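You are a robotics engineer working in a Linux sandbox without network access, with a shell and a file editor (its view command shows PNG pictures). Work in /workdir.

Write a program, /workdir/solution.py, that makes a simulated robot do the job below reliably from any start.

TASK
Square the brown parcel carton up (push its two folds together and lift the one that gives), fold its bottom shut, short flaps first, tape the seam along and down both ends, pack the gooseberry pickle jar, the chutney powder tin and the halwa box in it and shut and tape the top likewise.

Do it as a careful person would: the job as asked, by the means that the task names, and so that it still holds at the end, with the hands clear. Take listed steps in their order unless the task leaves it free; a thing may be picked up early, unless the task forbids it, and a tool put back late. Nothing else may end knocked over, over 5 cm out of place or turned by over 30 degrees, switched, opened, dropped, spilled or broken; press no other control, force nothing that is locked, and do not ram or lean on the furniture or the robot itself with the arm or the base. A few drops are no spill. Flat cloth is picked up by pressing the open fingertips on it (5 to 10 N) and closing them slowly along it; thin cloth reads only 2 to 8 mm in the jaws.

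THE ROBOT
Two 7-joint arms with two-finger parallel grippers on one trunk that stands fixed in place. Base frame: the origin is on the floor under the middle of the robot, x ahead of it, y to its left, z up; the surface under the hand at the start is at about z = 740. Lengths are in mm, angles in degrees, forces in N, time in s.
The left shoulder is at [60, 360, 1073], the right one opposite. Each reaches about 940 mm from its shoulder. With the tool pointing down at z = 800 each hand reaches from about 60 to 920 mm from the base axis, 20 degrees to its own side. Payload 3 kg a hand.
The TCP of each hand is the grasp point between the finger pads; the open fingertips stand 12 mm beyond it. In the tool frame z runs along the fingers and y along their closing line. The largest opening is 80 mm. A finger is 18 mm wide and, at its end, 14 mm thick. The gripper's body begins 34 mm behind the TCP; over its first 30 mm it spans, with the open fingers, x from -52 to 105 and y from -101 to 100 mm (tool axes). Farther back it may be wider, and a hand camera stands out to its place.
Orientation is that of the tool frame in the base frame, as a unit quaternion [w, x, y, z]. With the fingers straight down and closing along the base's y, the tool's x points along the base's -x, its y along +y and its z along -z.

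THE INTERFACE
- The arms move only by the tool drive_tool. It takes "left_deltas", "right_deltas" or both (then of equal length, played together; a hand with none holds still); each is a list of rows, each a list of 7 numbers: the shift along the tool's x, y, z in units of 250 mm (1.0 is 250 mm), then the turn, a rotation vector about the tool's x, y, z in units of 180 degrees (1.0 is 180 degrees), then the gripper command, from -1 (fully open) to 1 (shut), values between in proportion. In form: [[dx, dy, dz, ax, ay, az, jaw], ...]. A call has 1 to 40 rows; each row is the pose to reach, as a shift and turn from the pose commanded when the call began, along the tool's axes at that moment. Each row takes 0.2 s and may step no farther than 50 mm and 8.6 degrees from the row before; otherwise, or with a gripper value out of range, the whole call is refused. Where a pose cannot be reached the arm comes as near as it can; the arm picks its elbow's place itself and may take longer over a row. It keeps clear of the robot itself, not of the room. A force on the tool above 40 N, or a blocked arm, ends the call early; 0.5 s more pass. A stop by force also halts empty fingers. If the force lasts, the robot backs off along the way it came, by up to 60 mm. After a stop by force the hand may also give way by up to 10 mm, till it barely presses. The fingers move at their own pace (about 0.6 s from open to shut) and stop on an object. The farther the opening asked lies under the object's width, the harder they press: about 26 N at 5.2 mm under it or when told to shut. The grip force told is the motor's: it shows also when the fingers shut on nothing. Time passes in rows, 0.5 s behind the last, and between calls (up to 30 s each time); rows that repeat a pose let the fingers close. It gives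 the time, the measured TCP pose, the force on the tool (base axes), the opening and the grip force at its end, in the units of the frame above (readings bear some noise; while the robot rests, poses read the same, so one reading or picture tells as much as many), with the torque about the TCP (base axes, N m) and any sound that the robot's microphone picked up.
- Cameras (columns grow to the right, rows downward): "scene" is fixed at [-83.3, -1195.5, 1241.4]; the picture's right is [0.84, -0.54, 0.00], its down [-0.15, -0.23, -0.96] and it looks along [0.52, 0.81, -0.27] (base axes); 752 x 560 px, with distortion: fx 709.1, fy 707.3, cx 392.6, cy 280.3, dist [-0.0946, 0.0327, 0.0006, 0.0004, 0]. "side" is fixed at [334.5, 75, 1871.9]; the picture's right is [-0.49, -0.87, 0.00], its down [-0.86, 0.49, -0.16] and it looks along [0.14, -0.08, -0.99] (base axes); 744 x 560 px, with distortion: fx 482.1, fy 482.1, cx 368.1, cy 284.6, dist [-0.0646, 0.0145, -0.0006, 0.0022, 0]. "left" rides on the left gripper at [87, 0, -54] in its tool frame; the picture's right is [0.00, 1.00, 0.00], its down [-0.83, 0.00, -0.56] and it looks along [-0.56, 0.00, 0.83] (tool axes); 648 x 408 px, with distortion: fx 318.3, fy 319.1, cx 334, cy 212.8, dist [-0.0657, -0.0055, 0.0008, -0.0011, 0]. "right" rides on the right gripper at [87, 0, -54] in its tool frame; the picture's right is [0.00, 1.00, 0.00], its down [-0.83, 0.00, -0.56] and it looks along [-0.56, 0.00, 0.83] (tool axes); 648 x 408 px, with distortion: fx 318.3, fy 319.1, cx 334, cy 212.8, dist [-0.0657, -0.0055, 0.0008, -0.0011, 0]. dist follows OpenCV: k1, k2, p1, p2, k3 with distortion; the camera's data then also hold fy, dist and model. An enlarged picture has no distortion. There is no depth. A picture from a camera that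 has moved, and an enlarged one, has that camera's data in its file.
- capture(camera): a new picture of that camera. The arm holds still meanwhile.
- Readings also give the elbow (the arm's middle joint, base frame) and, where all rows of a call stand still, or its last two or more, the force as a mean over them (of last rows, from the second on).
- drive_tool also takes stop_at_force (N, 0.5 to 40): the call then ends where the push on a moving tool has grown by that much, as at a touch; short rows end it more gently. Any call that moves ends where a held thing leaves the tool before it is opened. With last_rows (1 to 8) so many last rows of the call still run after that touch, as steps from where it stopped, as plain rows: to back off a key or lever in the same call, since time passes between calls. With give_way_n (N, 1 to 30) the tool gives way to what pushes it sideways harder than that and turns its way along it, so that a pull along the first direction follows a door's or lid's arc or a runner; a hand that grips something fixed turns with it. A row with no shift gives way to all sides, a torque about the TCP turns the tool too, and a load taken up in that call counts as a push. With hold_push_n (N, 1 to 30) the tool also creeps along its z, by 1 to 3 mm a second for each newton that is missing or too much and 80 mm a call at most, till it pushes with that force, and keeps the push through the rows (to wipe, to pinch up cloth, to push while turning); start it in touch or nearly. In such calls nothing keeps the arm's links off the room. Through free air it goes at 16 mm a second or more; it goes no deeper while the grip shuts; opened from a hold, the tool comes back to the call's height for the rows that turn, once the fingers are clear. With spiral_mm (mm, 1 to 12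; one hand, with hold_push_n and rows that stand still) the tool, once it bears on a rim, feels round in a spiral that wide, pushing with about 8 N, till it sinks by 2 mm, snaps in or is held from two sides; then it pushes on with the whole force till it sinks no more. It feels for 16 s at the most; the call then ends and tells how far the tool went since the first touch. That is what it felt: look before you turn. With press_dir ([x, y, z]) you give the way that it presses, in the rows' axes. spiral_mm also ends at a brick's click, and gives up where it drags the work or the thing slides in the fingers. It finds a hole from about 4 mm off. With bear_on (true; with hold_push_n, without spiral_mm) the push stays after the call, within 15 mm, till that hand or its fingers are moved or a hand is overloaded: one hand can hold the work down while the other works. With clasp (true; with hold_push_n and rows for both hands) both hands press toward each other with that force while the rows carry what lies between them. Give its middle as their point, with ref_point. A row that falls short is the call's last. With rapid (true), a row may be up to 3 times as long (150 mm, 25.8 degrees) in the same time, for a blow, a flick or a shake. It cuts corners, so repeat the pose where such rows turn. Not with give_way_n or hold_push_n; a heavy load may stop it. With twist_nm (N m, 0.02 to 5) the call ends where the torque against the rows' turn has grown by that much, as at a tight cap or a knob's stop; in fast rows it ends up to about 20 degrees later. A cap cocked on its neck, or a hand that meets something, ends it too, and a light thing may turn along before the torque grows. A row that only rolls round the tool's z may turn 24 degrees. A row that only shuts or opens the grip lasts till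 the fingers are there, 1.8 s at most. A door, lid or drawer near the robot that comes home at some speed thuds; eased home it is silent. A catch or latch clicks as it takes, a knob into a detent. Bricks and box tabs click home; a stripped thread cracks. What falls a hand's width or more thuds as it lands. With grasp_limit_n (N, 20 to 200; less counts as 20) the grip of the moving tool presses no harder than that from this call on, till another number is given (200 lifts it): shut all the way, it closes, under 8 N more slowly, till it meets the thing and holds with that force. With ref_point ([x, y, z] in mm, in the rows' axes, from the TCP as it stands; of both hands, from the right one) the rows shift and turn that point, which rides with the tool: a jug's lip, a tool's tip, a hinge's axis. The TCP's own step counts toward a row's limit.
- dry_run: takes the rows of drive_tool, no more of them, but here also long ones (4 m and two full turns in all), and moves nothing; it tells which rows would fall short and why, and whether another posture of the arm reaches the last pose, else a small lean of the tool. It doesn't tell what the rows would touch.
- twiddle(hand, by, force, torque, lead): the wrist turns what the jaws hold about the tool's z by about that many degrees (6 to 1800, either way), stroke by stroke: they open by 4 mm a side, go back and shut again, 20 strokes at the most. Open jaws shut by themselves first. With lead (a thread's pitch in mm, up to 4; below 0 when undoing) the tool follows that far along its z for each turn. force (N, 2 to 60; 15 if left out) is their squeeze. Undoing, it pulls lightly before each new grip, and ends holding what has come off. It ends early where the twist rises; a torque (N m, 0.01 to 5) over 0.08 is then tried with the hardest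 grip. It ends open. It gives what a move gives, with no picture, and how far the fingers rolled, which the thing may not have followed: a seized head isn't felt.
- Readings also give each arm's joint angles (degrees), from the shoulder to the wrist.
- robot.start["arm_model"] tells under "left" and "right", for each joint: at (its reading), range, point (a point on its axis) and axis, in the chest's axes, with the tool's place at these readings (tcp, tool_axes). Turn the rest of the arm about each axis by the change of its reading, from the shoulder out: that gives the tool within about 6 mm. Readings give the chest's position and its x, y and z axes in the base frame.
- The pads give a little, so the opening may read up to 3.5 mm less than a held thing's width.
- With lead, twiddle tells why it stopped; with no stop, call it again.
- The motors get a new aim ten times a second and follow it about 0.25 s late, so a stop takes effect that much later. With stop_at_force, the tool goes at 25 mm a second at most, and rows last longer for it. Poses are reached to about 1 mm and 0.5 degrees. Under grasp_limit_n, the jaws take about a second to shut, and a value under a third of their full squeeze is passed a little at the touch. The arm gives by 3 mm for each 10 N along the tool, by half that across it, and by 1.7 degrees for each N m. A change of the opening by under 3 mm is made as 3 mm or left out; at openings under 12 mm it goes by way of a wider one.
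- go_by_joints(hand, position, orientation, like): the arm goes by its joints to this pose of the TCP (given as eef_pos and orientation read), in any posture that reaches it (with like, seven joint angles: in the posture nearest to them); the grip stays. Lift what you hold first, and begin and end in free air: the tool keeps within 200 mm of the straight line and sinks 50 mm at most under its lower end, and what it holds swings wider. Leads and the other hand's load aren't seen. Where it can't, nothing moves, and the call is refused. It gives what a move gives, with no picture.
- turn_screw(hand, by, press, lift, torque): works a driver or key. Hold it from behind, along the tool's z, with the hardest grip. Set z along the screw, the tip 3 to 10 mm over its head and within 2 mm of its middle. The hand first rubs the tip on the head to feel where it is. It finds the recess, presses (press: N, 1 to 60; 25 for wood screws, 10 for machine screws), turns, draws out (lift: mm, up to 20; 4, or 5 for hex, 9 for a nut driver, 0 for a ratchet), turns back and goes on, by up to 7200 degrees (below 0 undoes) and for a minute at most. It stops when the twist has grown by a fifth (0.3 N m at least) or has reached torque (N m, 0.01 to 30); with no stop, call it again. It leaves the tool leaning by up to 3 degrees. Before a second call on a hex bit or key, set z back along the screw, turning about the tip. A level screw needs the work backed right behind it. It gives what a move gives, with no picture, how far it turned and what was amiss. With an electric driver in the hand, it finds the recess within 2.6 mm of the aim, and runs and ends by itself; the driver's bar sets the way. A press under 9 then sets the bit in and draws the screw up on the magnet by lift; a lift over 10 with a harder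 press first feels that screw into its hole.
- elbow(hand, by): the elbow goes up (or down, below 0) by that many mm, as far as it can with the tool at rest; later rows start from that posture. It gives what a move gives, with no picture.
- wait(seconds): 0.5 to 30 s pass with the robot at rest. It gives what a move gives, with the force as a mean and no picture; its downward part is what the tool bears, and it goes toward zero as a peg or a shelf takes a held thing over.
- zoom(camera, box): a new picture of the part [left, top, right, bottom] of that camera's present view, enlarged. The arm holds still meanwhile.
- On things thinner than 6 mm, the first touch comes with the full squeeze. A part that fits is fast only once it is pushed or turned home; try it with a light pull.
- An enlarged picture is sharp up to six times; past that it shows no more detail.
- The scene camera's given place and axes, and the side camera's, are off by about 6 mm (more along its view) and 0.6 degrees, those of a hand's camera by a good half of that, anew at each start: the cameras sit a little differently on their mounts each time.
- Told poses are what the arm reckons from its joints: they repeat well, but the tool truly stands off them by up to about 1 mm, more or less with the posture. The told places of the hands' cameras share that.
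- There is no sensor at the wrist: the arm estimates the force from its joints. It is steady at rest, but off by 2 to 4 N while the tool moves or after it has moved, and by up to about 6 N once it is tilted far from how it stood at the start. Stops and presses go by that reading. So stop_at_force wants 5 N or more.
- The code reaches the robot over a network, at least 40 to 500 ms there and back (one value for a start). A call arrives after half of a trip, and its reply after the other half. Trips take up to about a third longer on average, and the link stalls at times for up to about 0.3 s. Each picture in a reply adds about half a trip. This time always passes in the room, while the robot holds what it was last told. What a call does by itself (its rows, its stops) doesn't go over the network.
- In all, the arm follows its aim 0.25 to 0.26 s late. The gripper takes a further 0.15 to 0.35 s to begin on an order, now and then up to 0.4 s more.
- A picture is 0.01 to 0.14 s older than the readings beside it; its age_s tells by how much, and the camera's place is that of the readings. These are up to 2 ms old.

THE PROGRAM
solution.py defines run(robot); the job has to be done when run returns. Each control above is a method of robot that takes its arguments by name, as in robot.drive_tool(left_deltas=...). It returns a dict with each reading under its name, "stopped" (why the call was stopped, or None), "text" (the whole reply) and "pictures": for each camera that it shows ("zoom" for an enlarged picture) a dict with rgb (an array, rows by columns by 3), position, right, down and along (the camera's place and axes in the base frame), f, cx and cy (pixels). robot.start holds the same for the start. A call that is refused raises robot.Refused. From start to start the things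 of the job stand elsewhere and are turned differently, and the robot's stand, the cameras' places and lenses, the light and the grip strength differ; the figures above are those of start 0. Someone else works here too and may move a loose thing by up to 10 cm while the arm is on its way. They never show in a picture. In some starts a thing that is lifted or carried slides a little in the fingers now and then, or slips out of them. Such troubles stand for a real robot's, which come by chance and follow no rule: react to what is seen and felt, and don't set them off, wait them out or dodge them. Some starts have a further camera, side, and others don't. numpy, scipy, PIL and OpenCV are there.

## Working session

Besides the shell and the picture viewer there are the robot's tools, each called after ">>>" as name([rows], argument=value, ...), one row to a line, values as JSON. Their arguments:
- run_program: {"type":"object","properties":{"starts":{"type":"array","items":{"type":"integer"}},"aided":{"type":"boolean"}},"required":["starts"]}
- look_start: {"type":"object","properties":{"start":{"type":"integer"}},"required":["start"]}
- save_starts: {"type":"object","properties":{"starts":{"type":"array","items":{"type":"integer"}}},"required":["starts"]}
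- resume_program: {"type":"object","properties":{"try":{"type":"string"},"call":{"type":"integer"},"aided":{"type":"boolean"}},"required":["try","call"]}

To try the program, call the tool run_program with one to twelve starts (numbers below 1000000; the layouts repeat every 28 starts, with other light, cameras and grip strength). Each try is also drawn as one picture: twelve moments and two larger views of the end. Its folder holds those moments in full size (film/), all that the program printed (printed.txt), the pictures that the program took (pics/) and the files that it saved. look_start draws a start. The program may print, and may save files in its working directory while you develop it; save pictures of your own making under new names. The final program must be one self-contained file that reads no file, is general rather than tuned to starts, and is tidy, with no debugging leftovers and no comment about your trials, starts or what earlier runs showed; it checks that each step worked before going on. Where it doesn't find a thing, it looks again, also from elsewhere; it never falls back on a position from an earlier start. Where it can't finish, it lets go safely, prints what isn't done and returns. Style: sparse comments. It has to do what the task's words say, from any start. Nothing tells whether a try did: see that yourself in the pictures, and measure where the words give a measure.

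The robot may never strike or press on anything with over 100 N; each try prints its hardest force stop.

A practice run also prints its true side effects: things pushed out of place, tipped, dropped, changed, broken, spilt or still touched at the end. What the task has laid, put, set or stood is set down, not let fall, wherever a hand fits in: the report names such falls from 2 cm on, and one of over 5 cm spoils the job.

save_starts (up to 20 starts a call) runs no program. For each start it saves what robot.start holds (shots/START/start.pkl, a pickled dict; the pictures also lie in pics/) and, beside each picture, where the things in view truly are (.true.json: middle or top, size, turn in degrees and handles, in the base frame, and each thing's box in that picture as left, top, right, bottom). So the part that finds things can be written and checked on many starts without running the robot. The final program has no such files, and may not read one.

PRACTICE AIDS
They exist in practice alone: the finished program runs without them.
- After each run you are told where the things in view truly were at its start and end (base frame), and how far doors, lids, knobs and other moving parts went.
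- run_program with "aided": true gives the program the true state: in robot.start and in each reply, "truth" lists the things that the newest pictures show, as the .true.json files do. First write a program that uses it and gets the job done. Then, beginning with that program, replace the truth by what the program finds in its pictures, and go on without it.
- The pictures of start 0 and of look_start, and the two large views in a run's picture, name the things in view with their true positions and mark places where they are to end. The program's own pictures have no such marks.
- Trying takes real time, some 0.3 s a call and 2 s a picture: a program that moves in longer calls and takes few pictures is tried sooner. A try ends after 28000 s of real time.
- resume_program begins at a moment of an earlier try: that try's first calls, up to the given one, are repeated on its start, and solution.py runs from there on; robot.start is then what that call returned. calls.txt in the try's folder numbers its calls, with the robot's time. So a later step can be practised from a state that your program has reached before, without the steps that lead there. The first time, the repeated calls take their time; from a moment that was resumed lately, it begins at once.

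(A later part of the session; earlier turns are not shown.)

```bash
cd /workdir; cat p/20_rig.py p/30_poses.py
```

```text
# ---------------------------------------------------------------- motion

class Blocked(Failed):
    """A move ended early."""


class Refused(Blocked):
    """A move was not begun."""


class Slipped(Blocked):
    """What a hand held has left it."""


def key(left=None, right=None, step=45, turn=8):
    """One waypoint of a way; a hand without a pose holds still. step and turn set the speed."""
    return {'left': left, 'right': right, 'step': step, 'turn': turn}


def pair(pose_of, step=45, turn=8):
    return key(pose_of(-1), pose_of(1), step, turn)


def jaws(pose, opening):
    return pose[0], pose[1], opening


def tracks(way):
    """The poses of each hand that the way uses, in step with each other and closely spaced."""
    poses = {h: [k[h] for k in way] for h in HANDS if any(k[h] for k in way)}
    for own in poses.values():
        for i, pose in enumerate(own):
            own[i] = pose or (own[i - 1] if i else next(p for p in own if p))
    out = {h: own[:1] for h, own in poses.items()}
    for i in range(1, len(way)):
        rows = max(row_count(own[i - 1], own[i], 50, 15) for own in poses.values())
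        for h, own in poses.items():
            out[h] += between(own[i - 1], own[i], rows)
    return out


def unwound(turns):
    """The rotation vectors (in half turns), continued past a half turn without a jump."""
    out = turns[:1]
    for turn in turns[1:]:
        out.append(min((turn, turn - 2 * turn / (np.linalg.norm(turn) + 1e-9)), key=lambda t: np.linalg.norm(t - out[-1])))
    return out


class Rig:
    """The robot, driven by hand poses in the base frame."""

    def __init__(self, robot, ground):
        self.robot, self.reply, self.ground = robot, robot.start, ground
        self.arms = {h: Arm(robot.start, h) for h in HANDS}
        self.aim = {h: jaws(self.pose(h), 80) for h in HANDS}
        self.load = dict.fromkeys(HANDS)
        self.heard = ''

    def pose(self, hand):
        w, x, y, z = self.reply[hand + '_orientation']
        return V(*self.reply[hand + '_eef_pos']), Rotation.from_quat([x, y, z, w]).as_matrix()

    def joints(self, hand):
        return V(*self.reply[hand + '_joint angles'])

    def opening(self, hand):
        return self.reply[hand + '_grip_width']

    def force(self, hand):
        return V(*self.reply[hand + '_ft_force'])

    def send(self, control, **arguments):
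        try:
            self.reply = getattr(self.robot, control)(**arguments)
        except self.robot.Refused as refusal:
            raise Refused(str(refusal)) from None
        self.heard += ' '.join(line for line in self.reply['text'].split('\n') if line.startswith('heard'))

    def hears(self, sound, way, **options):
        """Follow the way and tell whether the sound came meanwhile."""
        self.heard = ''
        self.follow(way, **options)
        return sound in self.heard

    def resume(self, hands):
        for h in hands:
            self.aim[h] = jaws(self.pose(h), self.aim[h][2])

    def follow(self, way, **options):
        """Drive along the way. Returns False if stop_at_force ended it."""
        rows = {h: [] for h in HANDS if any(k[h] for k in way)}
        at = {h: self.aim[h] for h in rows}
        for k in way:
            to = {h: (*k[h], at[h][2])[:3] if k[h] else at[h] for h in rows}
            count = max(row_count(at[h], to[h], k['step'], k['turn']) for h in rows)
            for h in rows:
                rows[h] += [jaws(pose, to[h][2]) for pose in between(at[h], to[h], count)]
            at = to
        total = max(map(len, rows.values()), default=0)
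        return all(self.drive({h: own[i:i + 40] for h, own in rows.items()}, options) for i in range(0, total, 40))

    def deltas(self, rows):
        deltas = {}
        for h, own in rows.items():
            origin, axes, _ = self.aim[h]
            turns = unwound([rotvec(axes.T @ R) / math.pi for _, R, _ in own])
            deltas[h + '_deltas'] = [[*(axes.T @ (p - origin) / 250).tolist(), *turn.tolist(), 1 - w / 40] for (p, _, w), turn in zip(own, turns)]
        return deltas

    def drive(self, rows, options):
        self.send('drive_tool', **self.deltas(rows), **options)
        self.aim.update({h: own[-1] for h, own in rows.items()})
        if 'hold_push_n' in options:
            self.resume(rows)
        why = self.reply['stopped']
        if not why and 'out of reach' in self.reply['text']:
            why = 'a pose is out of reach'
        if not why:
            return True
        self.resume(rows)
        if 'stop_at_force' in options and 'limit' not in why and 'force' in why:
            return False
        raise (Slipped if 'left the tool' in why else Blocked)(why)

    def solid(self, hand, q):
        body = self.arms[hand].body(q)
        if self.load[hand] is None:
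            return body
        return np.vstack([body, placed(self.load[hand], self.arms[hand].forward(q))])

    def room(self, hand, postures):
        """How near the arm's links come to the table and what stands on it."""
        links = np.vstack([self.arms[hand].body(q)[11:LINKS] for q in postures])
        return min(self.ground.clearance(links), (links[:, 2] - links[:, 3]).min() - TABLE - 20)

    def postures(self, hand, track):
        """Ways for the arm to follow the track, best first: (worth, postures, whether it needs a change of posture)."""
        arm, now = self.arms[hand], self.joints(hand)
        lead, lead_margin = arm.follow(now, [self.pose(hand), track[0]])
        starts, middle = [(lead[-1], False)] * (lead_margin > 0), len(track) // 2
        seeds = V(0, 0, 20, 120, 0, 70, -20) + np.random.default_rng(1).normal(size=(24, 7)) * V(40, 35, 40, 20, 60, 25, 90)
        for seed in seeds:
            q, margin = arm.solve(np.clip(seed, arm.low, arm.high), track[middle], relax=25, steps=40)
            if margin > 0:
                q, margin = arm.solve(arm.follow(q, track[middle::-1])[0][-1], track[0], relax=6)
                if margin > 0 and all(abs(q - other).max() > 12 for other, _ in starts):
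                    starts.append((q, True))
        found = []
        for q, change in starts:
            qs, margin = arm.follow(q, track)
            effort = change * (6 + 0.01 * abs(q - now).sum()) + 0.02 * (abs(q[0]) + abs(q[2]))
            found.append((min(margin, self.room(hand, qs) / 3, 22) - effort, qs, change))
        return sorted(found, key=lambda f: -f[0])[:6]

    def plan(self, way, failed):
        """The changes of posture, by hand, that suit the way best, keep the arms apart and avoid the failed sets."""
        choices = {h: [(worth, qs[0], change, [self.solid(h, q) for q in qs]) for worth, qs, change in self.postures(h, track)]
                   for h, track in tracks(way).items()}

        def worth(chosen):
            own = [choice[0] for choice in chosen.values()]
            if len(own) > 1:
                apart = min(min(gap(a[:LINKS], b), gap(a, b[:LINKS])) for a, b in zip(chosen['left'][3], chosen['right'][3]))
                own.append(min(apart - 25, 40) / 2)
            return min(own) + 0.1 * sum(own) - 30 * sum(all(abs(chosen[h][1] - q).max() < 10 for h, q in bad.items()) for bad in failed)

        sets = [dict(zip(choices, chosen)) for chosen in itertools.product(*choices.values())]
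        if not sets:
            raise Blocked('no posture reaches the work')
        return {h: choice[1] for h, choice in max(sets, key=worth).items() if choice[2]}

    def make_way(self, hand, postures):
        """Move the other hand aside while the arm would come near it in these postures."""
        other, solids = HANDS[hand == 'left'], [self.solid(hand, q) for q in postures]
        for x, aside in ((420, 450), (380, 580), (300, 700)):
            p, R, _ = self.aim[other]
            if -SIDE[other] * p[1] < aside - 10 and min(gap(solid, self.solid(other, self.joints(other))) for solid in solids) < 60:
                self.follow([key(**{other: (V(x, -SIDE[other] * aside, max(p[2], TABLE + 400)), R)})])

    def change_posture(self, hand, posture):
        """Go to the posture by the joints, in legs along a route that stays high."""
        arm, now = self.arms[hand], self.joints(hand)
        posture = np.clip(posture, arm.low + 14, arm.high - 14)

        def legs(via):
            return np.vstack([np.linspace(a, b, 2 + int(abs(b - a).max() / 15))[1:] for a, b in ((now, via), (via, posture))])

        def worth(via):
            moving = np.vstack([self.solid(hand, q)[LINKS - 3:] for q in legs(via)])
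            room = min(self.ground.clearance(moving), (moving[:, 2] - moving[:, 3]).min() - TABLE - 130, moving[:, 0].min() - 180)
            return min(room, 60) - 0.1 * np.linalg.norm(via - middle)

        middle = (now + posture) / 2
        noise = np.random.default_rng(1).normal(size=(30, 7)) * V(20, 20, 20, 20, 30, 30, 10)
        route = legs(max(np.clip(np.vstack([middle, middle + noise]), arm.low + 18, arm.high - 18), key=worth))
        self.make_way(hand, route)
        while len(route):
            count = next(n for n in range(len(route), 0, -1) if n == 1 or arm.keeps_close(self.joints(hand), route[:n]))
            p, R = arm.forward(route[count - 1])[:2]
            x, y, z, w = Rotation.from_matrix(R).as_quat().tolist()
            self.send('go_by_joints', hand=hand, position=p.tolist(), orientation=[w, x, y, z], like=route[count - 1].tolist())
            self.resume([hand])
            if self.reply['stopped']:
                raise Blocked(self.reply['stopped'])
            route = route[count:]

    def faults(self, way):
        """The sets of present postures, by hand, in which the way cannot be followed."""
        track = tracks(way)
        postures = {h: self.arms[h].follow(self.joints(h), [self.pose(h)] + own)[0][1:] for h, own in track.items()}
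        if len(track) == 1:
            self.make_way(*next(iter(postures.items())))
        chosen = np.unique(np.linspace(0, len(next(iter(track.values()))) - 1, 40).round().astype(int))
        text = self.rehearse({h: [own[i] for i in chosen] for h, own in track.items()})
        if 'other arm' in text:
            return [{h: postures[h][0] for h in track}]
        return [{h: postures[h][0]} for h in track if f'{h} hand would fall short' in text or self.room(h, postures[h]) < 5]

    def rehearse(self, rows):
        """What the robot says about the rows, or about as many of them as it takes."""
        try:
            return self.robot.dry_run(**self.deltas({h: [jaws(pose, 80) for pose in own] for h, own in rows.items()}))['text']
        except self.robot.Refused:
            count = len(next(iter(rows.values()))) * 4 // 5
            return self.rehearse({h: own[:count] for h, own in rows.items()}) if count else ''

    def enter(self, way, spot):
        """Bring the hands to the way's start, in fit postures and by way of high poses on their own sides of the spot."""
        neutral, outer, failed = {}, {}, []
        self.resume(HANDS)
        for h, ((p, R, *_), *_) in tracks(way).items():
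            y = spot.c[1] - SIDE[h] * max(190, SIDE[h] * (spot.c[1] - p[1]))
            hanging = 0 if self.load[h] is None else -(self.load[h][:, :3] @ R[2] - self.load[h][:, 3]).min()
            outer[h] = V(np.clip(p[0], 350, 520), y, max(p[2], TABLE + max(350, 265 + hanging))), R
            unwinding = self.load[h] is None and np.linalg.norm(rotvec(self.aim[h][1].T @ R)) > 2
            neutral[h] = outer[h][0], DOWN if unwinding else R
        lead = [key(**neutral), key(**outer), key(**{h: next(k[h] for k in way if k[h]) for h in outer})]
        for _ in range(5):
            faults = self.faults(lead + way)
            if not faults:
                return self.follow(lead)
            failed += faults
            for h, posture in self.plan(lead + way, failed).items():
                try:
                    self.change_posture(h, posture)
                except Refused:
                    failed.append({h: posture})
        raise Blocked('no posture suits the work')

    def withdraw(self):
        """Let go of everything but a load, back off, rise and uncross the arms."""
        self.resume(HANDS)
        loose, back, high = {}, {}, {}
        for h, (p, R, _) in self.aim.items():
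            if self.opening(h) < 10:
                self.load[h] = None
            empty = self.load[h] is None
            loose[h] = p, R, min(80, self.opening(h) + 14) * empty
            back[h] = p - R[:, 2] * 40 * empty * (p[2] < TABLE + 250), R
            high[h] = V(*back[h][0][:2], max(back[h][0][2], TABLE + (270 if empty else 420))), R
        way = [key(**loose)] * 3 + [key(**back, step=15), key(**high, step=30)]
        p, R = high['left']
        if p[1] < high['right'][0][1] + 150:
            way += [key((V(min(p[0], 330), y, p[2]), R)) for y in (p[1], 300)]
        for stretch in (way[:4], way[4:5], way[5:]):
            with contextlib.suppress(Blocked):
                self.follow(stretch)


# ---------------------------------------------------------------- hand poses

def heel_pose(tube, s, z, lean):
    """Left fingertips against the left fold of the lying carton."""
    R = frame(tube.e * sind(lean) - UP * cosd(lean), tube.e)
    return tip_at(tube.at(s, 0, z + 18 * sind(lean)), R, 9)


def fold_pose(tube, s, z):
    """Right fingertips against the right fold of the lying carton."""
    return tip_at(tube.at(s, 0, z), frame(-UP, -tube.e), 9)


def straddle_pose(tube, angle, dz, lean, ds=0.0):
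    """Right hand with one finger on the lying carton's upper wall and one beside its corner."""
    R = frame(-tube.e * sind(lean) - UP * cosd(lean), -tube.n)
    return tip_at(tube.at(65 + 140 * cosd(angle) + ds, 0, 7 + 140 * sind(angle) + dz), R, 0, 20)


def crease_pose(box, side, hinge, inset, dz):
    """Fingertips on a short flap, inset from its hinge."""
    slope = np.interp(inset, [-28, 0], [28, 37])
    R = frame(-side * box.e * cosd(slope) - UP * sind(slope), UP)
    return tip_at(box.at(side * (101.7 - inset), 0, hinge + dz), R, -9)


def keeper_pose(box, z, n=-28.0, lean=0.0):
    """Left hand with one finger on each short flap."""
    return tip_at(box.at(0, n, z), frame(box.n * sind(lean) - UP * cosd(lean), -box.n))


def flap_pose(box, side, hinge, angle, reach, lean, x, back=0.0):
    """The fingers touch a long flap that is folded in by angle, reach from its hinge, at x and back from their ends."""
    R = frame(-side * box.n * sind(lean) - UP * cosd(lean), side * box.n)
    inset, z = reach * sind(angle) - 1.8 * cosd(angle), reach * cosd(angle) + 1.8 * sind(angle)
    return tip_at(box.at(0, side * (71.7 - inset), hinge + z) + R[:, 2] * back, R, x)


def spread_pose(box, side, angle, out=0.0, dz=0.0):
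    """Fingertips on the inner face of a long top flap that is folded out by angle."""
    lean = np.interp(angle, [10, 65], [24, 6])
    R = frame(-side * box.n * sind(lean) - UP * cosd(lean), side * box.n)
    edge, back = (9, 14) if angle < 90 + lean else (-9, 30)
    slope = max(lean, angle)
    n = 71.7 + 70 * sind(angle) - back * sind(slope) - 1.8 * cosd(angle) + out
    z = 103 + 70 * cosd(angle) - back * cosd(slope) + 1.8 * sind(angle) + dz
    return tip_at(box.at(0, side * n, z), R, edge)


def seam_pose(box, s, z, lean=0.0, n=0.0):
    """Left hand with one finger on each long flap."""
    return tip_at(box.at(s, n, z), frame(box.e * sind(lean) - UP * cosd(lean), box.e))


def clasp_pose(box, side, tilt, lift=0.0, squeeze=0.0):
    """Fingertips on an end wall of the upturned carton, which has rolled away by tilt."""
    roll, up = rot(box.e, -tilt), rot(box.e, 50) @ UP
    R = frame(-side * box.e * cosd(12) - up * sind(12), up)
    middle = box.at(0, 0, 87 * cosd(tilt) + 73.3 * sind(tilt) + lift)
    return middle + roll @ (side * box.e * (103.5 - squeeze) - box.n * 38 + UP * 58 - R @ V(9, 0, 12)), roll @ R


def nudge_pose(box, side, squeeze, z):
    """Open fingertips against an end wall."""
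    return tip_at(box.at(side * (103.5 - squeeze), 0, z), frame(-side * box.e * cosd(66) - UP * sind(66), UP), 9)


@dataclasses.dataclass
class Hold:
    """How the gun sits in the hand: the fingers' tilt against the roll's axis, and the roller's place along and above them."""
    tilt: float = 18.4
    along: float = 173.0
    above: float = 0.0

    @property
    def tool(self):
        return frame(V(sind(self.tilt), 0, -cosd(self.tilt)), -X)

    @property
    def roller(self):
        return V(self.along, -33, self.above)

    def place(self, pose):
        """The roller's middle and the gun's axes with the hand at this pose."""
        axes = pose[1] @ self.tool.T
        return pose[0] + axes @ self.roller, axes


def roller_pose(box, hold, s, z, pitch, n=0.0):
    """Right hand holding the gun with its roller across the seam; pitch 0 has the handle above the roller."""
    x = -UP * cosd(pitch) - box.e * sind(pitch)
    gun = np.column_stack([x, np.cross(box.n, x), box.n])
    return box.at(s, n, z) - gun @ hold.roller, gun @ hold.tool
```

```bash
cd /workdir; cat p/35_ways.py p/38_models.py p/45_layout.py
```

```text
# ---------------------------------------------------------------- ways

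def dragging_way(route):
    """The right fingertips press on the flat carton and slide it along the route."""
    def on(spot, z):
        return jaws(tip_at(spot.at(70, 0, z), frame(-UP, -spot.n)), 80)

    return ([key(right=on(route[0], 120)), key(right=on(route[0], 26)), key(right=on(route[0], 11), step=6), key(right=on(route[0], 4), step=1.2)]
            + [key(right=on(spot, 4), step=14, turn=3) for spot in route[1:]] + [key(right=on(route[-1], 120))])


def opening_way(tube):
    """Both hands push the folds together and the right one lifts its fold."""
    def lifted(angle, shift):
        squeeze, lean = np.interp(angle, [8, 20], [6, 4]), np.clip(angle - 30, 8, 50)
        level = angle - math.degrees(18 * (sind(lean) - sind(8)) / 200)
        return key(heel_pose(tube, shift + squeeze - 100, np.interp(angle, [12, 30], [0, 1.5]), lean),
                   fold_pose(tube, shift - squeeze + 100 + 140 * cosd(level), 140 * sind(level) + np.interp(level, [2, 30, 90], [3, 4.5, 3])))

    def beside(out, left, right, step):
        return key(jaws(heel_pose(tube, -100 - out, left, 8), 50), jaws(fold_pose(tube, 240 + out, right), 50), step)

    way = [beside(12, 120, 120, 45), beside(12, 18, 18, 45), beside(12, 4, 8, 7), beside(12, 0, 6.5, 1.5), beside(1, 0, 6.5, 6), beside(-6, 0, 8, 2.5)]
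    way += [lifted(a, np.interp(a, [30, 70], [0, 60])) for a in np.linspace(4, 88, 35)]
    way += [lifted(a, 60) for a in np.linspace(85, 42, 13)]
    left, right = shifted(way[-1]['left'], -20 * tube.e), shifted(way[-1]['right'], 25 * tube.e)
    return way + [key(left, right, 9), key(shifted(left, UP * 250), shifted(right, UP * 170))]


def bending_way(tube, angle):
    """The right hand takes the raised corner on past square, so that the folds lose their set."""
    way = [key(jaws(heel_pose(tube, -115, 140, 15), 50), jaws(straddle_pose(tube, angle, 80, 20, 12), 40)),
           key(heel_pose(tube, -115, 8, 15), straddle_pose(tube, angle, 15, 20, 12)),
           key(heel_pose(tube, -104, 1.5, 15), straddle_pose(tube, angle, 4, 20, 12), 7)]
    for a in np.linspace(angle, 84, 20):
        moved = tube.moved(np.interp(a, [angle + 8, 84], [0, 75]))
        way.append(key(heel_pose(moved, -101, 1.5, np.clip(a - 28, 15, 50)),
                       straddle_pose(moved, a, np.interp(a, [angle, 78, 84], [4, 3, 2]), 20)))
    heel = way[-1]['left']
    way += [key(right=straddle_pose(moved, a, dz, 20), step=1.3) for a, dz in ((86, -1), (88, -4))]
    way += [key(shifted(heel, tube.e * s + UP * z)) for s, z in ((-30, 10), (-60, 220), (-260, 260))]
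    way += [key(right=straddle_pose(moved, a, np.interp(a, [90, 120], [-4, -2]), np.interp(a, [90, 110], [20, 0])))
            for a in np.linspace(91, 131, 15)]
    way += [key(right=straddle_pose(moved, a, np.interp(a, [60, 105, 120], [3, -3, -2]), 0)) for a in np.linspace(128, 60, 21)]
    return way + [key(right=straddle_pose(moved, 60, 150, 0))]


def sliding_way(tube, angle, by):
    """The right fingers push the lying carton to the left by its upper corner, which yields at first."""
    def at(s, dz, step):
        return key(right=jaws(fold_pose(tube, 102 + 140 * cosd(angle) + s, 140 * sind(angle) + dz), 80), step=step)

    return [at(25, 120, 45), at(25, -15, 30), at(-by - 45, -15, 12), at(20 - by, 0, 12), at(20 - by, 120, 45)]


def standing_way(tube, angle, goal, foot):
    """The left hand takes the lying carton by its upper near flap and stands it at goal."""
    height, start = 140 * sind(angle) + 7, tube.at(70 * cosd(angle))

    def grip(tilt, bend, t, lift, slide):
        turn = rot(UP, t * wrap(goal.yaw - tube.yaw)) @ rot(-tube.e, tilt)
        middle = start + (goal.c - start) * t + tube.n * slide + UP * (foot * sind(tilt) + height / 2 * cosd(tilt) + lift)
        along = rot(-tube.e, bend) @ tube.n
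        return middle + turn @ (UP * (height / 2 - 1.7) - tube.n * 51 - along * 48), turn @ frame(along, -tube.e)

    carry = [grip(8 + 82 * t, 27 * (1 - t), t, np.interp(t, [0, .3, 1], [0, 12, 15]), 9 * (1 - t)) for t in np.linspace(0, 1, 19)]
    around = grip(0, 0, 0, 0, 0)[0], carry[0][1]
    before, down = shifted(around, UP * 5 - tube.n * 55), shifted(carry[-1], -15 * UP)
    way = [key(jaws(shifted(before, UP * 130), 80)), key(before), key(around, step=20), key(jaws(around, 40)),
           key(jaws(carry[0], 30), step=8), key(jaws(carry[0], 0))]
    way += [key(pose, step=25) for pose in carry[1:]] + [key(down, step=4), key(jaws(down, 40))]
    return way + [key(shifted(down, UP * z - goal.e * s), step=30) for s, z in ((15, 30), (70, 90))]


def crease_key(box, hinge, inset, dz, step=45):
    return pair(lambda side: jaws(crease_pose(box, side, hinge, inset, dz), 0), step)


def creasing_way(box, hinge):
    """Both hands fold the short flaps in: (approach, press, retreat)."""
    return ([crease_key(box, hinge, *at) for at in ((-28, 120), (-28, 35), (-12, 35, 15), (0, 32, 7), (17, 22, 7))],
            [crease_key(box, hinge, 17, -7, 5)],
            [crease_key(box, hinge, *at) for at in ((17, 30, 12), (-5, 45, 15), (-28, 120))])


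def folding_way(box, hinge, spread):
    """The left hand keeps the short flaps down while the right folds the far flap, then folds the near one."""
    def push(side, lean):
        def at(angle, reach, lean, x, back=0, out=0, dz=0):
            return jaws(shifted(flap_pose(box, side, hinge + 4, angle, reach, lean, x, back), side * box.n * out + UP * dz), 30)

        if spread:
            before = [at(-75, 70, 15, -9, 14, 14, 130), at(-75, 70, 15, -9, 14, 14), at(-50, 70, 15, -9, 14), at(-25, 70, 15, -9, 14),
                      at(-8, 70, 25, -9, 2), at(10, 70, lean, -3)]
        else:
            before = [at(0, 70, lean, 3, 0, 30, 70), at(0, 70, lean, 3, 0, 22), at(0, 70, lean, 3), at(15, 70, lean, 0)]
        stroke = [at(30, 70, lean, -2), at(45, 70, lean, -3), at(60, 46, lean, 9), at(75, 35, lean, 9), at(90, 28, lean, 9, dz=-4)]
        return before[:2], before[2:] + stroke, [at(60, 35, lean, 9), at(40, 45, lean, -9, 0, 20, 90)]

    def keeper(z, n=-28):
        return jaws(keeper_pose(box, hinge + z, n, 6), 80)

    far, near = push(1, 40), push(-1, 38)
    way = [key(keeper(110), far[0][0]), key(keeper(48)), key(keeper(-8), step=12), key(right=far[0][1])]
    way += [key(right=pose, step=9, turn=4) for pose in far[1]]
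    way += [key(keeper(40), step=20), key(keeper(95, -45))] + [key(pose) for pose in near[0]]
    way += [key(pose, step=9, turn=4) for pose in near[1] + near[1][-1:] * 15]
    return way + [key(near[2][0], far[2][0], 12), key(near[2][1], far[2][1], 30)]


def gun_pose(gun, lift=0.0, hold=Hold()):
    """Right hand holding the gun where it lies on its side."""
    return gun.at(144 - hold.along, -17.5, 29 - hold.above + lift), rot(UP, gun.yaw) @ hold.tool


def over_gun(gun):
    return key(right=jaws(gun_pose(gun.moved(-60), 220, Hold(0)), 60))


def gripping_way(gun):
    """The fingers slide along the handle up to the roll, which then keeps the gun from swivelling: (grip, lift)."""
    def at(s, lift, opening, step=45):
        return key(right=jaws(gun_pose(gun.moved(s), lift), opening), step=step)

    return ([at(-16, 55, 60), at(-16, 0, 60, 12), *[at(-16, 0, 30)] * 4, at(4, 0, 30, 4), at(4, 0, 0)],
            [at(4, 30, 0, 8), at(0, 330, 0, 25)])


WALL_DEPTHS = (10, 26, 42)  # where the tape is pressed onto an end wall, below the edge


def taping_way(box, top, hold):
    """The left hand holds the flaps while the gun goes up one end, along the seam and down the other, in stages."""
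    def roller(s, z, pitch, step=45, turn=8, n=0):
        return key(right=roller_pose(box, hold, s, top + z, pitch, n), step=step, turn=turn)

    def holder(s, z, n=0, step=45, opening=54):
        return key(jaws(seam_pose(box, s, top + z, 12 * (s < 0), n), opening), step=step)

    passing, facing = np.interp(box.c[0], [450, 590], [-70, -170]), heading(box.yaw + 15)
    showing = roller(130, 90, 30, n=passing)['right']
    watching = showing[0] - facing * 200 + UP * 110, frame(facing * sind(35) - UP * cosd(35), -facing), 76
    # The fingers close as they descend, so that they keep their places on the turning flaps.
    landing = [holder(70, 44 * cosd(a) - 1, 0, 3, 144 - 88 * sind(a)) for a in range(50, 91, 8)]
    return {
        'show': [key(watching, showing)],
        'hold': [holder(-400, 300 - top, -200), roller(-150, 90, 20, n=passing), roller(-150, -43, 20, 30), holder(-200, 180, -260),
                 holder(20, 100, -180, 45, 76), holder(40, 58, -90, 45, 76),
                 holder(40, 52, 0, 25, 76), holder(70, 34, 0, 10, 76), *landing, holder(70, -5, 0, 3)],
        **{('near', z): [roller(-150, -z, 20, 15), roller(-101, -z, 4, turn=17), roller(-101, -z, 4), roller(-125, -z, 12)]
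           for z in WALL_DEPTHS[::-1]},
        'over': [roller(-120, 18, 14, 12), roller(-96, 18, 10, 12), roller(-96, 12, 10, 6)],
        'begin': [roller(-96, 10, 10), roller(-93, 10, 10, 1), roller(-70, 10, 8, 5)],
        'let go': [holder(70, 20, 0, 12), holder(70, 28, -110, 30), holder(-20, 50, -205)],
        'along': [roller(20, 10, 12, 5), roller(96, 10, 18, 5)],
        'round': [roller(104, 16, 25, 6), roller(120, 12, 50, 20), roller(122, -9, 82, 20),
                  holder(-70, 25, -130), holder(-70, 15, 0, 30), holder(-70, -5, 0, 5), roller(116, -9, 82, 6)],
        **{('far', z): [roller(114, -z, 82, 4)] * 3 for z in WALL_DEPTHS},
        'cut': [roller(128, -43, 80, 8), roller(165, -40, 40, 12), roller(250, -35, 15, 12)],
        'clear': [holder(-70, 40, 0, 20), key(holder(-70, 200, -120)['left'], roller(250, 210 - top, 15)['right'])],
    }


def turning_way(box, goal):
    """Both hands turn the upturned carton to goal, clasp its ends and roll it onto its far side."""
    def along(t):
        return Spot(*(box.c + (goal.c - box.c) * t)[:2], box.yaw + wrap(goal.yaw - box.yaw) * t)

    def clasp(tilt, lift, squeeze, step=8):
        return pair(lambda side: jaws(clasp_pose(goal, side, tilt, lift, squeeze), 26), step, 5 if step < 20 else 8)

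    def nudge(t, squeeze, z, step):
        return pair(lambda side: jaws(nudge_pose(along(t), side, squeeze, z), 70), step, 3)

    way = [nudge(0, -35, 270, 45), nudge(0, -20, 150, 45)] + [nudge(t, 0, 150, 9) for t in np.linspace(0, 1, 5)] + [nudge(1, -15, 150, 9)]
    way += [clasp(0, 0, -20, 45), clasp(0, 0, -3), clasp(0, 0, 4, 3)] + [clasp(tilt, 12, 4) for tilt in np.linspace(0, 90, 13)]
    return way + [clasp(90, 0, 4, 5), clasp(90, 0, -25, 15), clasp(90, 200, -50, 45)]


def spreading_way(box):
    """Both hands bend the long top flaps outwards, out of the way of the packing."""
    def at(angle, out=0, dz=0, step=9):
        return pair(lambda side: jaws(spread_pose(box, side, angle, out, dz), 50), step)

    return ([at(0, 30, 90, 45), at(0, -18, 35, 45), at(0, -18, 15, 15), at(0, -8, 0, 15)]
            + [at(a) for a in (*range(0, 120, 10), 118, 100, 80, 60, 45)] + [at(45, 0, 130, 45)])


def item_pose(spot, z, lean):
    """Left hand over an item, its camera towards spot.e and leaning that way."""
    return spot.at(0, 0, z), frame(-UP * cosd(lean) - spot.e * sind(lean), spot.e)


def packing_way(spot, top, width, goal, lean):
    """The left hand takes an item by its top and sets it into the carton: (take, carry, lower, leave)."""
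    def at(place, z, step=45, turn=8):
        return key(item_pose(place, z, lean), step=step, turn=turn)

    z, release = (top - 3, 83) if lean else (top - 5, 67)
    return ([key(jaws(item_pose(spot, z + 170, lean), width + 20)), at(spot, z + 30), at(spot, z, 10), key(jaws(item_pose(spot, z, lean), 0))],
            [at(spot, z + 20, 10), at(spot, 265, 30), at(goal, 265, 35, 6), at(goal, release + 75, 25)],
            [at(goal, release, 6)], [at(goal, release + 50, 15), at(goal, 265)])


def survey_key(x):
    """Both cameras look over the table."""
    return pair(lambda side: (V(x, -100 - side * 310, TABLE + 420), DOWN))


def near_key(spot):
    """Both cameras look at the spot slantwise."""
    return pair(lambda side: (spot.c + V(-150, -side * 150, 330), frame(-UP, heading(180 + side * 45))))


def perch_key(spot):
    """Both cameras look down at the spot, each from its own side."""
    return pair(lambda side: (spot.c + V(-83, -side * 190, 476), frame(-UP, -side * Y)))


# ---------------------------------------------------------------- the things

@dataclasses.dataclass
class Carton:
    """spot is the middle of the lowest wall while the carton lies, and of its footprint once it stands.

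    angle is that of its corners. short and long tell how far the near (or upper) flaps are folded in;
    the flaps of the other end are either straight or shut.
    """
    spot: Spot
    angle: float = 2.0
    standing: bool = False
    shut: bool = False
    short: float = 0.0
    long: float = 0.0

    @property
    def foot(self):
        return 53 if self.shut else 121

    @property
    def hinge(self):
        return 99 if self.shut else 168

    def middle(self):
        return self.spot if self.standing else self.spot.moved(70 * cosd(self.angle))

    def panels(self):
        """Middles, axes and half sizes of the walls and flaps."""
        rise = V(cosd(self.angle), 0, sind(self.angle))
        core, aside = 70 * rise + 3.3 * UP, np.cross(Y, rise)
        found = []
        for middle, across, inward, width, depth, fold in (
                (core - 70 * rise, X, UP, 100, 51, self.long), (core + 70 * rise, X, -UP, 100, 51, self.long),
                (core - 100 * X, rise, aside, 70, 47, self.short), (core + 100 * X, rise, -aside, 70, 47, self.short)):
            middle = middle - 1.7 * inward
            found.append((middle, (across, Y, inward), (width, 50, 1.7)))
            for end, bent in ((-Y, fold), (Y, 90 * self.shut)):
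                along = end * cosd(bent) + inward * sind(bent)
                found.append((middle + end * depth + along * 35, (across, along, np.cross(across, along)), (width - 0.5, 35, 1.7)))
        middles, axes, halves = (np.array(part, float) for part in zip(*found))
        turn = rot(UP, self.spot.yaw)
        if self.standing:
            middles, turn = middles - core - Y * self.foot, turn @ rot(-X, 90)
        return self.spot.c + middles @ turn.T, axes @ turn.T, halves


@dataclasses.dataclass
class Item:
    spot: Spot
    top: float


def disc(radius, s=0.0, n=0.0, z=0.0, count=24):
    """Points on a circle, each with its outward normal."""
    normals = np.array([heading(a) for a in np.arange(count) * 360 / count])
    return np.hstack([V(s, n, z) + radius * normals, normals])


def oblong(half_s, half_n, s=0.0, n=0.0, z=0.0):
    """Points on a rectangle's sides, each with its outward normal."""
    return np.array([(*(V(s, n, z) + sign * normal * out + along * t), *(sign * normal))
                     for normal, out, along, half in ((X, half_s, Y, half_n), (Y, half_n, X, half_s)) for sign in (-1, 1)
                     for t in np.linspace(5 - half, half - 5, int(half / 3))])


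@dataclasses.dataclass
class Kind:
    colour: str
    rim: np.ndarray
    height: float
    width: float
    yaws: tuple = (0,)

    def outline(self, spot):
        return cv2.convexHull((self.rim[:, :3] @ rot(UP, spot.yaw).T + spot.c)[:, :2].astype(np.float32))[:, 0]


ITEMS = HALWA, JAR, TIN = 'halwa box', 'gooseberry pickle jar', 'chutney powder tin'
KINDS = {HALWA: Kind('orange', oblong(40, 20), 60, 40, tuple(range(0, 180, 10))),
         JAR: Kind('yellow', disc(27), 68, 54), TIN: Kind('yellow', disc(27.5), 70, 55)}
BOARD, FLOOR = 8, 7  # heights of the board that the items come on, and of the carton's floor
GUN_RIM = np.vstack([disc(37.5, 36.5, 11.3, 54), oblong(63, 11.5, -90, -17.2, 43)])
GUN_ROLL = disc(45, 36.5, 11.3, 54)[:, :3]


# ---------------------------------------------------------------- choice of places

ORIGIN = Spot(0, 0, 0)
RIGHT_SHOULDER = np.array([(60, -360, 1073, 125), (60, -360, 973, 65), (60, -360, 873, 65)], float)


def swept(way, gun=False):
    """Spheres around the hands at all waypoints."""
    solids = {'left': HAND, 'right': np.vstack([HAND, GUN]) if gun else HAND}
    return np.vstack([placed(solids[h], k[h]) for k in way for h in HANDS if k[h]])


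def moved_to(solid, spot):
    return placed(solid, (spot.c - TABLE * UP, rot(UP, spot.yaw)))


def short_of(value, wanted):
    return max(0.0, wanted - value) ** 2 / wanted


def route_between(a, b, lag=1.0, count=7):
    """Places from a to b; with a lag over 1 the turning comes late."""
    return [Spot(*(a.c + (b.c - a.c) * t)[:2], a.yaw + wrap(b.yaw - a.yaw) * t ** lag) for t in np.linspace(0, 1, count)]


def wrist_room(tube, angle):
    """How far the left wrist stays from the right shoulder as it reaches for the lying carton."""
    return gap(swept(standing_way(tube, angle, tube, 121)[:2]), RIGHT_SHOULDER)


def choose_work(ground):
    """Where the standing carton is folded, taped and packed."""
    foot = dotted(rectangle(ORIGIN, (-104, 104), (-74, 74)))
    skewed = dotted(np.array([ORIGIN.at(s * 102 + n * 26, n * 68) for s, n in ((-1, -1), (1, -1), (1, 1), (-1, 1))]))
    column = np.vstack([foot, skewed]) - V(0, 0, 100, 0)
    early = np.vstack([swept(spreading_way(ORIGIN)), swept(turning_way(ORIGIN, Spot(40, 0, 32))),
                       swept(sum(taping_way(ORIGIN, 174, Hold()).values(), []), gun=True)])
    late = np.vstack([swept(sum(creasing_way(ORIGIN, 99), [])), swept(folding_way(ORIGIN, 99, True)),
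                      swept(sum(taping_way(ORIGIN, 106, Hold()).values(), []), gun=True)])

    def cost(spot, aside):
        x, y = spot.c[:2]
        room = min(ground.clearance(moved_to(early, spot), ['gun']), ground.clearance(moved_to(late, spot), ['gun', *ITEMS]))
        awkward = (0.06 * abs(x - 515) + 0.15 * max(0, -130 - y) + 0.2 * max(0, 335 - x - y)
                   + np.interp(x, [540, 590], [1, 5]) * (0.04 * abs(y - np.interp(x, [550, 590], [-70, -112])) + 0.4 * abs(aside)))
        return (short_of(room, 25) + 2 * short_of(ground.clearance(moved_to(column, spot)), 15)
                + 0.3 * short_of(ground.support(moved_to(foot, spot)), 15) + awkward)

    # The farther off the carton stands, the more it has to be turned for the right hand to reach behind it.
    places = [(Spot(x, y, np.interp(x, [460, 500, 550, 590], [238, 232, 228, 226]) + aside), aside)
              for x in range(460, 591, 10) for y in range(-170, -39, 10) for aside in (-4, 0, 4)
              if (aside == 0 or 485 < x < 565) and math.hypot(x, y - 400) < 793]
    return min(places, key=lambda place: cost(*place))[0]


def choose_squaring(ground, flat, work):
    """The route along which the flat carton is slid to where there is room to square it and stand it up."""
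    outline = dotted(rectangle(ORIGIN, (-102, 242), (-121, 121)), 3)
    base = dotted(rectangle(ORIGIN, (-100, 240), (-51, 51)))
    hands = swept(opening_way(ORIGIN) + bending_way(ORIGIN.moved(60), 40))
    lying = dotted(rectangle(ORIGIN, (-100, 130), (-121, 121)), 3)
    at_present = min(ground.clearance(moved_to(outline, flat)), 12)

    def at_rest(spot):
        x, y = spot.c[:2]
        carried = min(ground.clearance(moved_to(lying, s)) for s in [spot.moved(135)] + route_between(spot.moved(60), work, count=3)[:2])
        shift = np.linalg.norm(spot.c - flat.c) + 2 * abs(wrap(spot.yaw - flat.yaw))
        awkward = (max(0, 470 - x) + max(0, x - 620) + max(0, y - 10) + max(0, np.interp(x, [500, 600], [-170, -110]) - y)
                   + 3 * max(0, abs(wrap(spot.yaw - 266)) - 5))
        return (short_of(min(ground.clearance(moved_to(hands, spot)), carried), 25) + 0.25 * awkward
                + 3 * short_of(ground.support(moved_to(base, spot)), 12) + 0.02 * shift + 3 * (shift > 0))

    def on_the_way(route):
        return 3 * max(0, at_present - min(ground.clearance(moved_to(outline, s)) for s in route))

    spots = [flat] + [Spot(x, y, yaw) for x in range(440, 681, 15) for y in range(-200, 41, 10) for yaw in (256, 262, 270, 276)]
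    rated = sorted(((at_rest(spot), spot) for spot in spots), key=lambda r: r[0])[:150]
    routes = [(cost, route_between(flat, spot, lag, 13)) for cost, spot in rated for lag in (1, 2.5, 0.4)]
    return min(routes, key=lambda r: r[0] + on_the_way(r[1]))[1]


def choose_turning(ground, work):
    """Where the carton is turned over. Near the robot, the right wrist has to be turned away from its shoulder."""
    def cost(spot):
        awkward = 0.2 * abs(spot.yaw - 263) + 1.2 * max(0, 264 + (460 - spot.c[0]) / 4 - spot.yaw)
        return (short_of(ground.clearance(swept(turning_way(work, spot)), ['gun']), 25) + short_of(wrist_room(spot.moved(0, 35), 90), 50)
                + 0.04 * np.linalg.norm(spot.c - work.c) + awkward)

    return min((Spot(*work.at(s, n)[:2], yaw) for s in range(-40, 81, 15) for n in (-20, 0, 20) for yaw in (257, 263, 269)), key=cost)


def choose_parking(ground, home, busy):
    """A place for the gun, as near its own as can be, that is clear of the solid busy."""
    def cost(spot):
        trial = Ground()
        trial.mark('gun', 58, gun_outlines(spot))
        outline = dotted(rectangle(spot, (-100, 154), (-63, 63)))
        return (short_of(trial.clearance(busy), 25) + 3 * short_of(min(ground.support(outline), ground.clearance(outline, ['gun'])), 15)
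                + 0.03 * np.linalg.norm(spot.c - home.c))

    return min((Spot(*home.c[:2] + V(dx, dy), home.yaw) for dx in range(-60, 61, 30) for dy in range(0, -241, -20)), key=cost)
```

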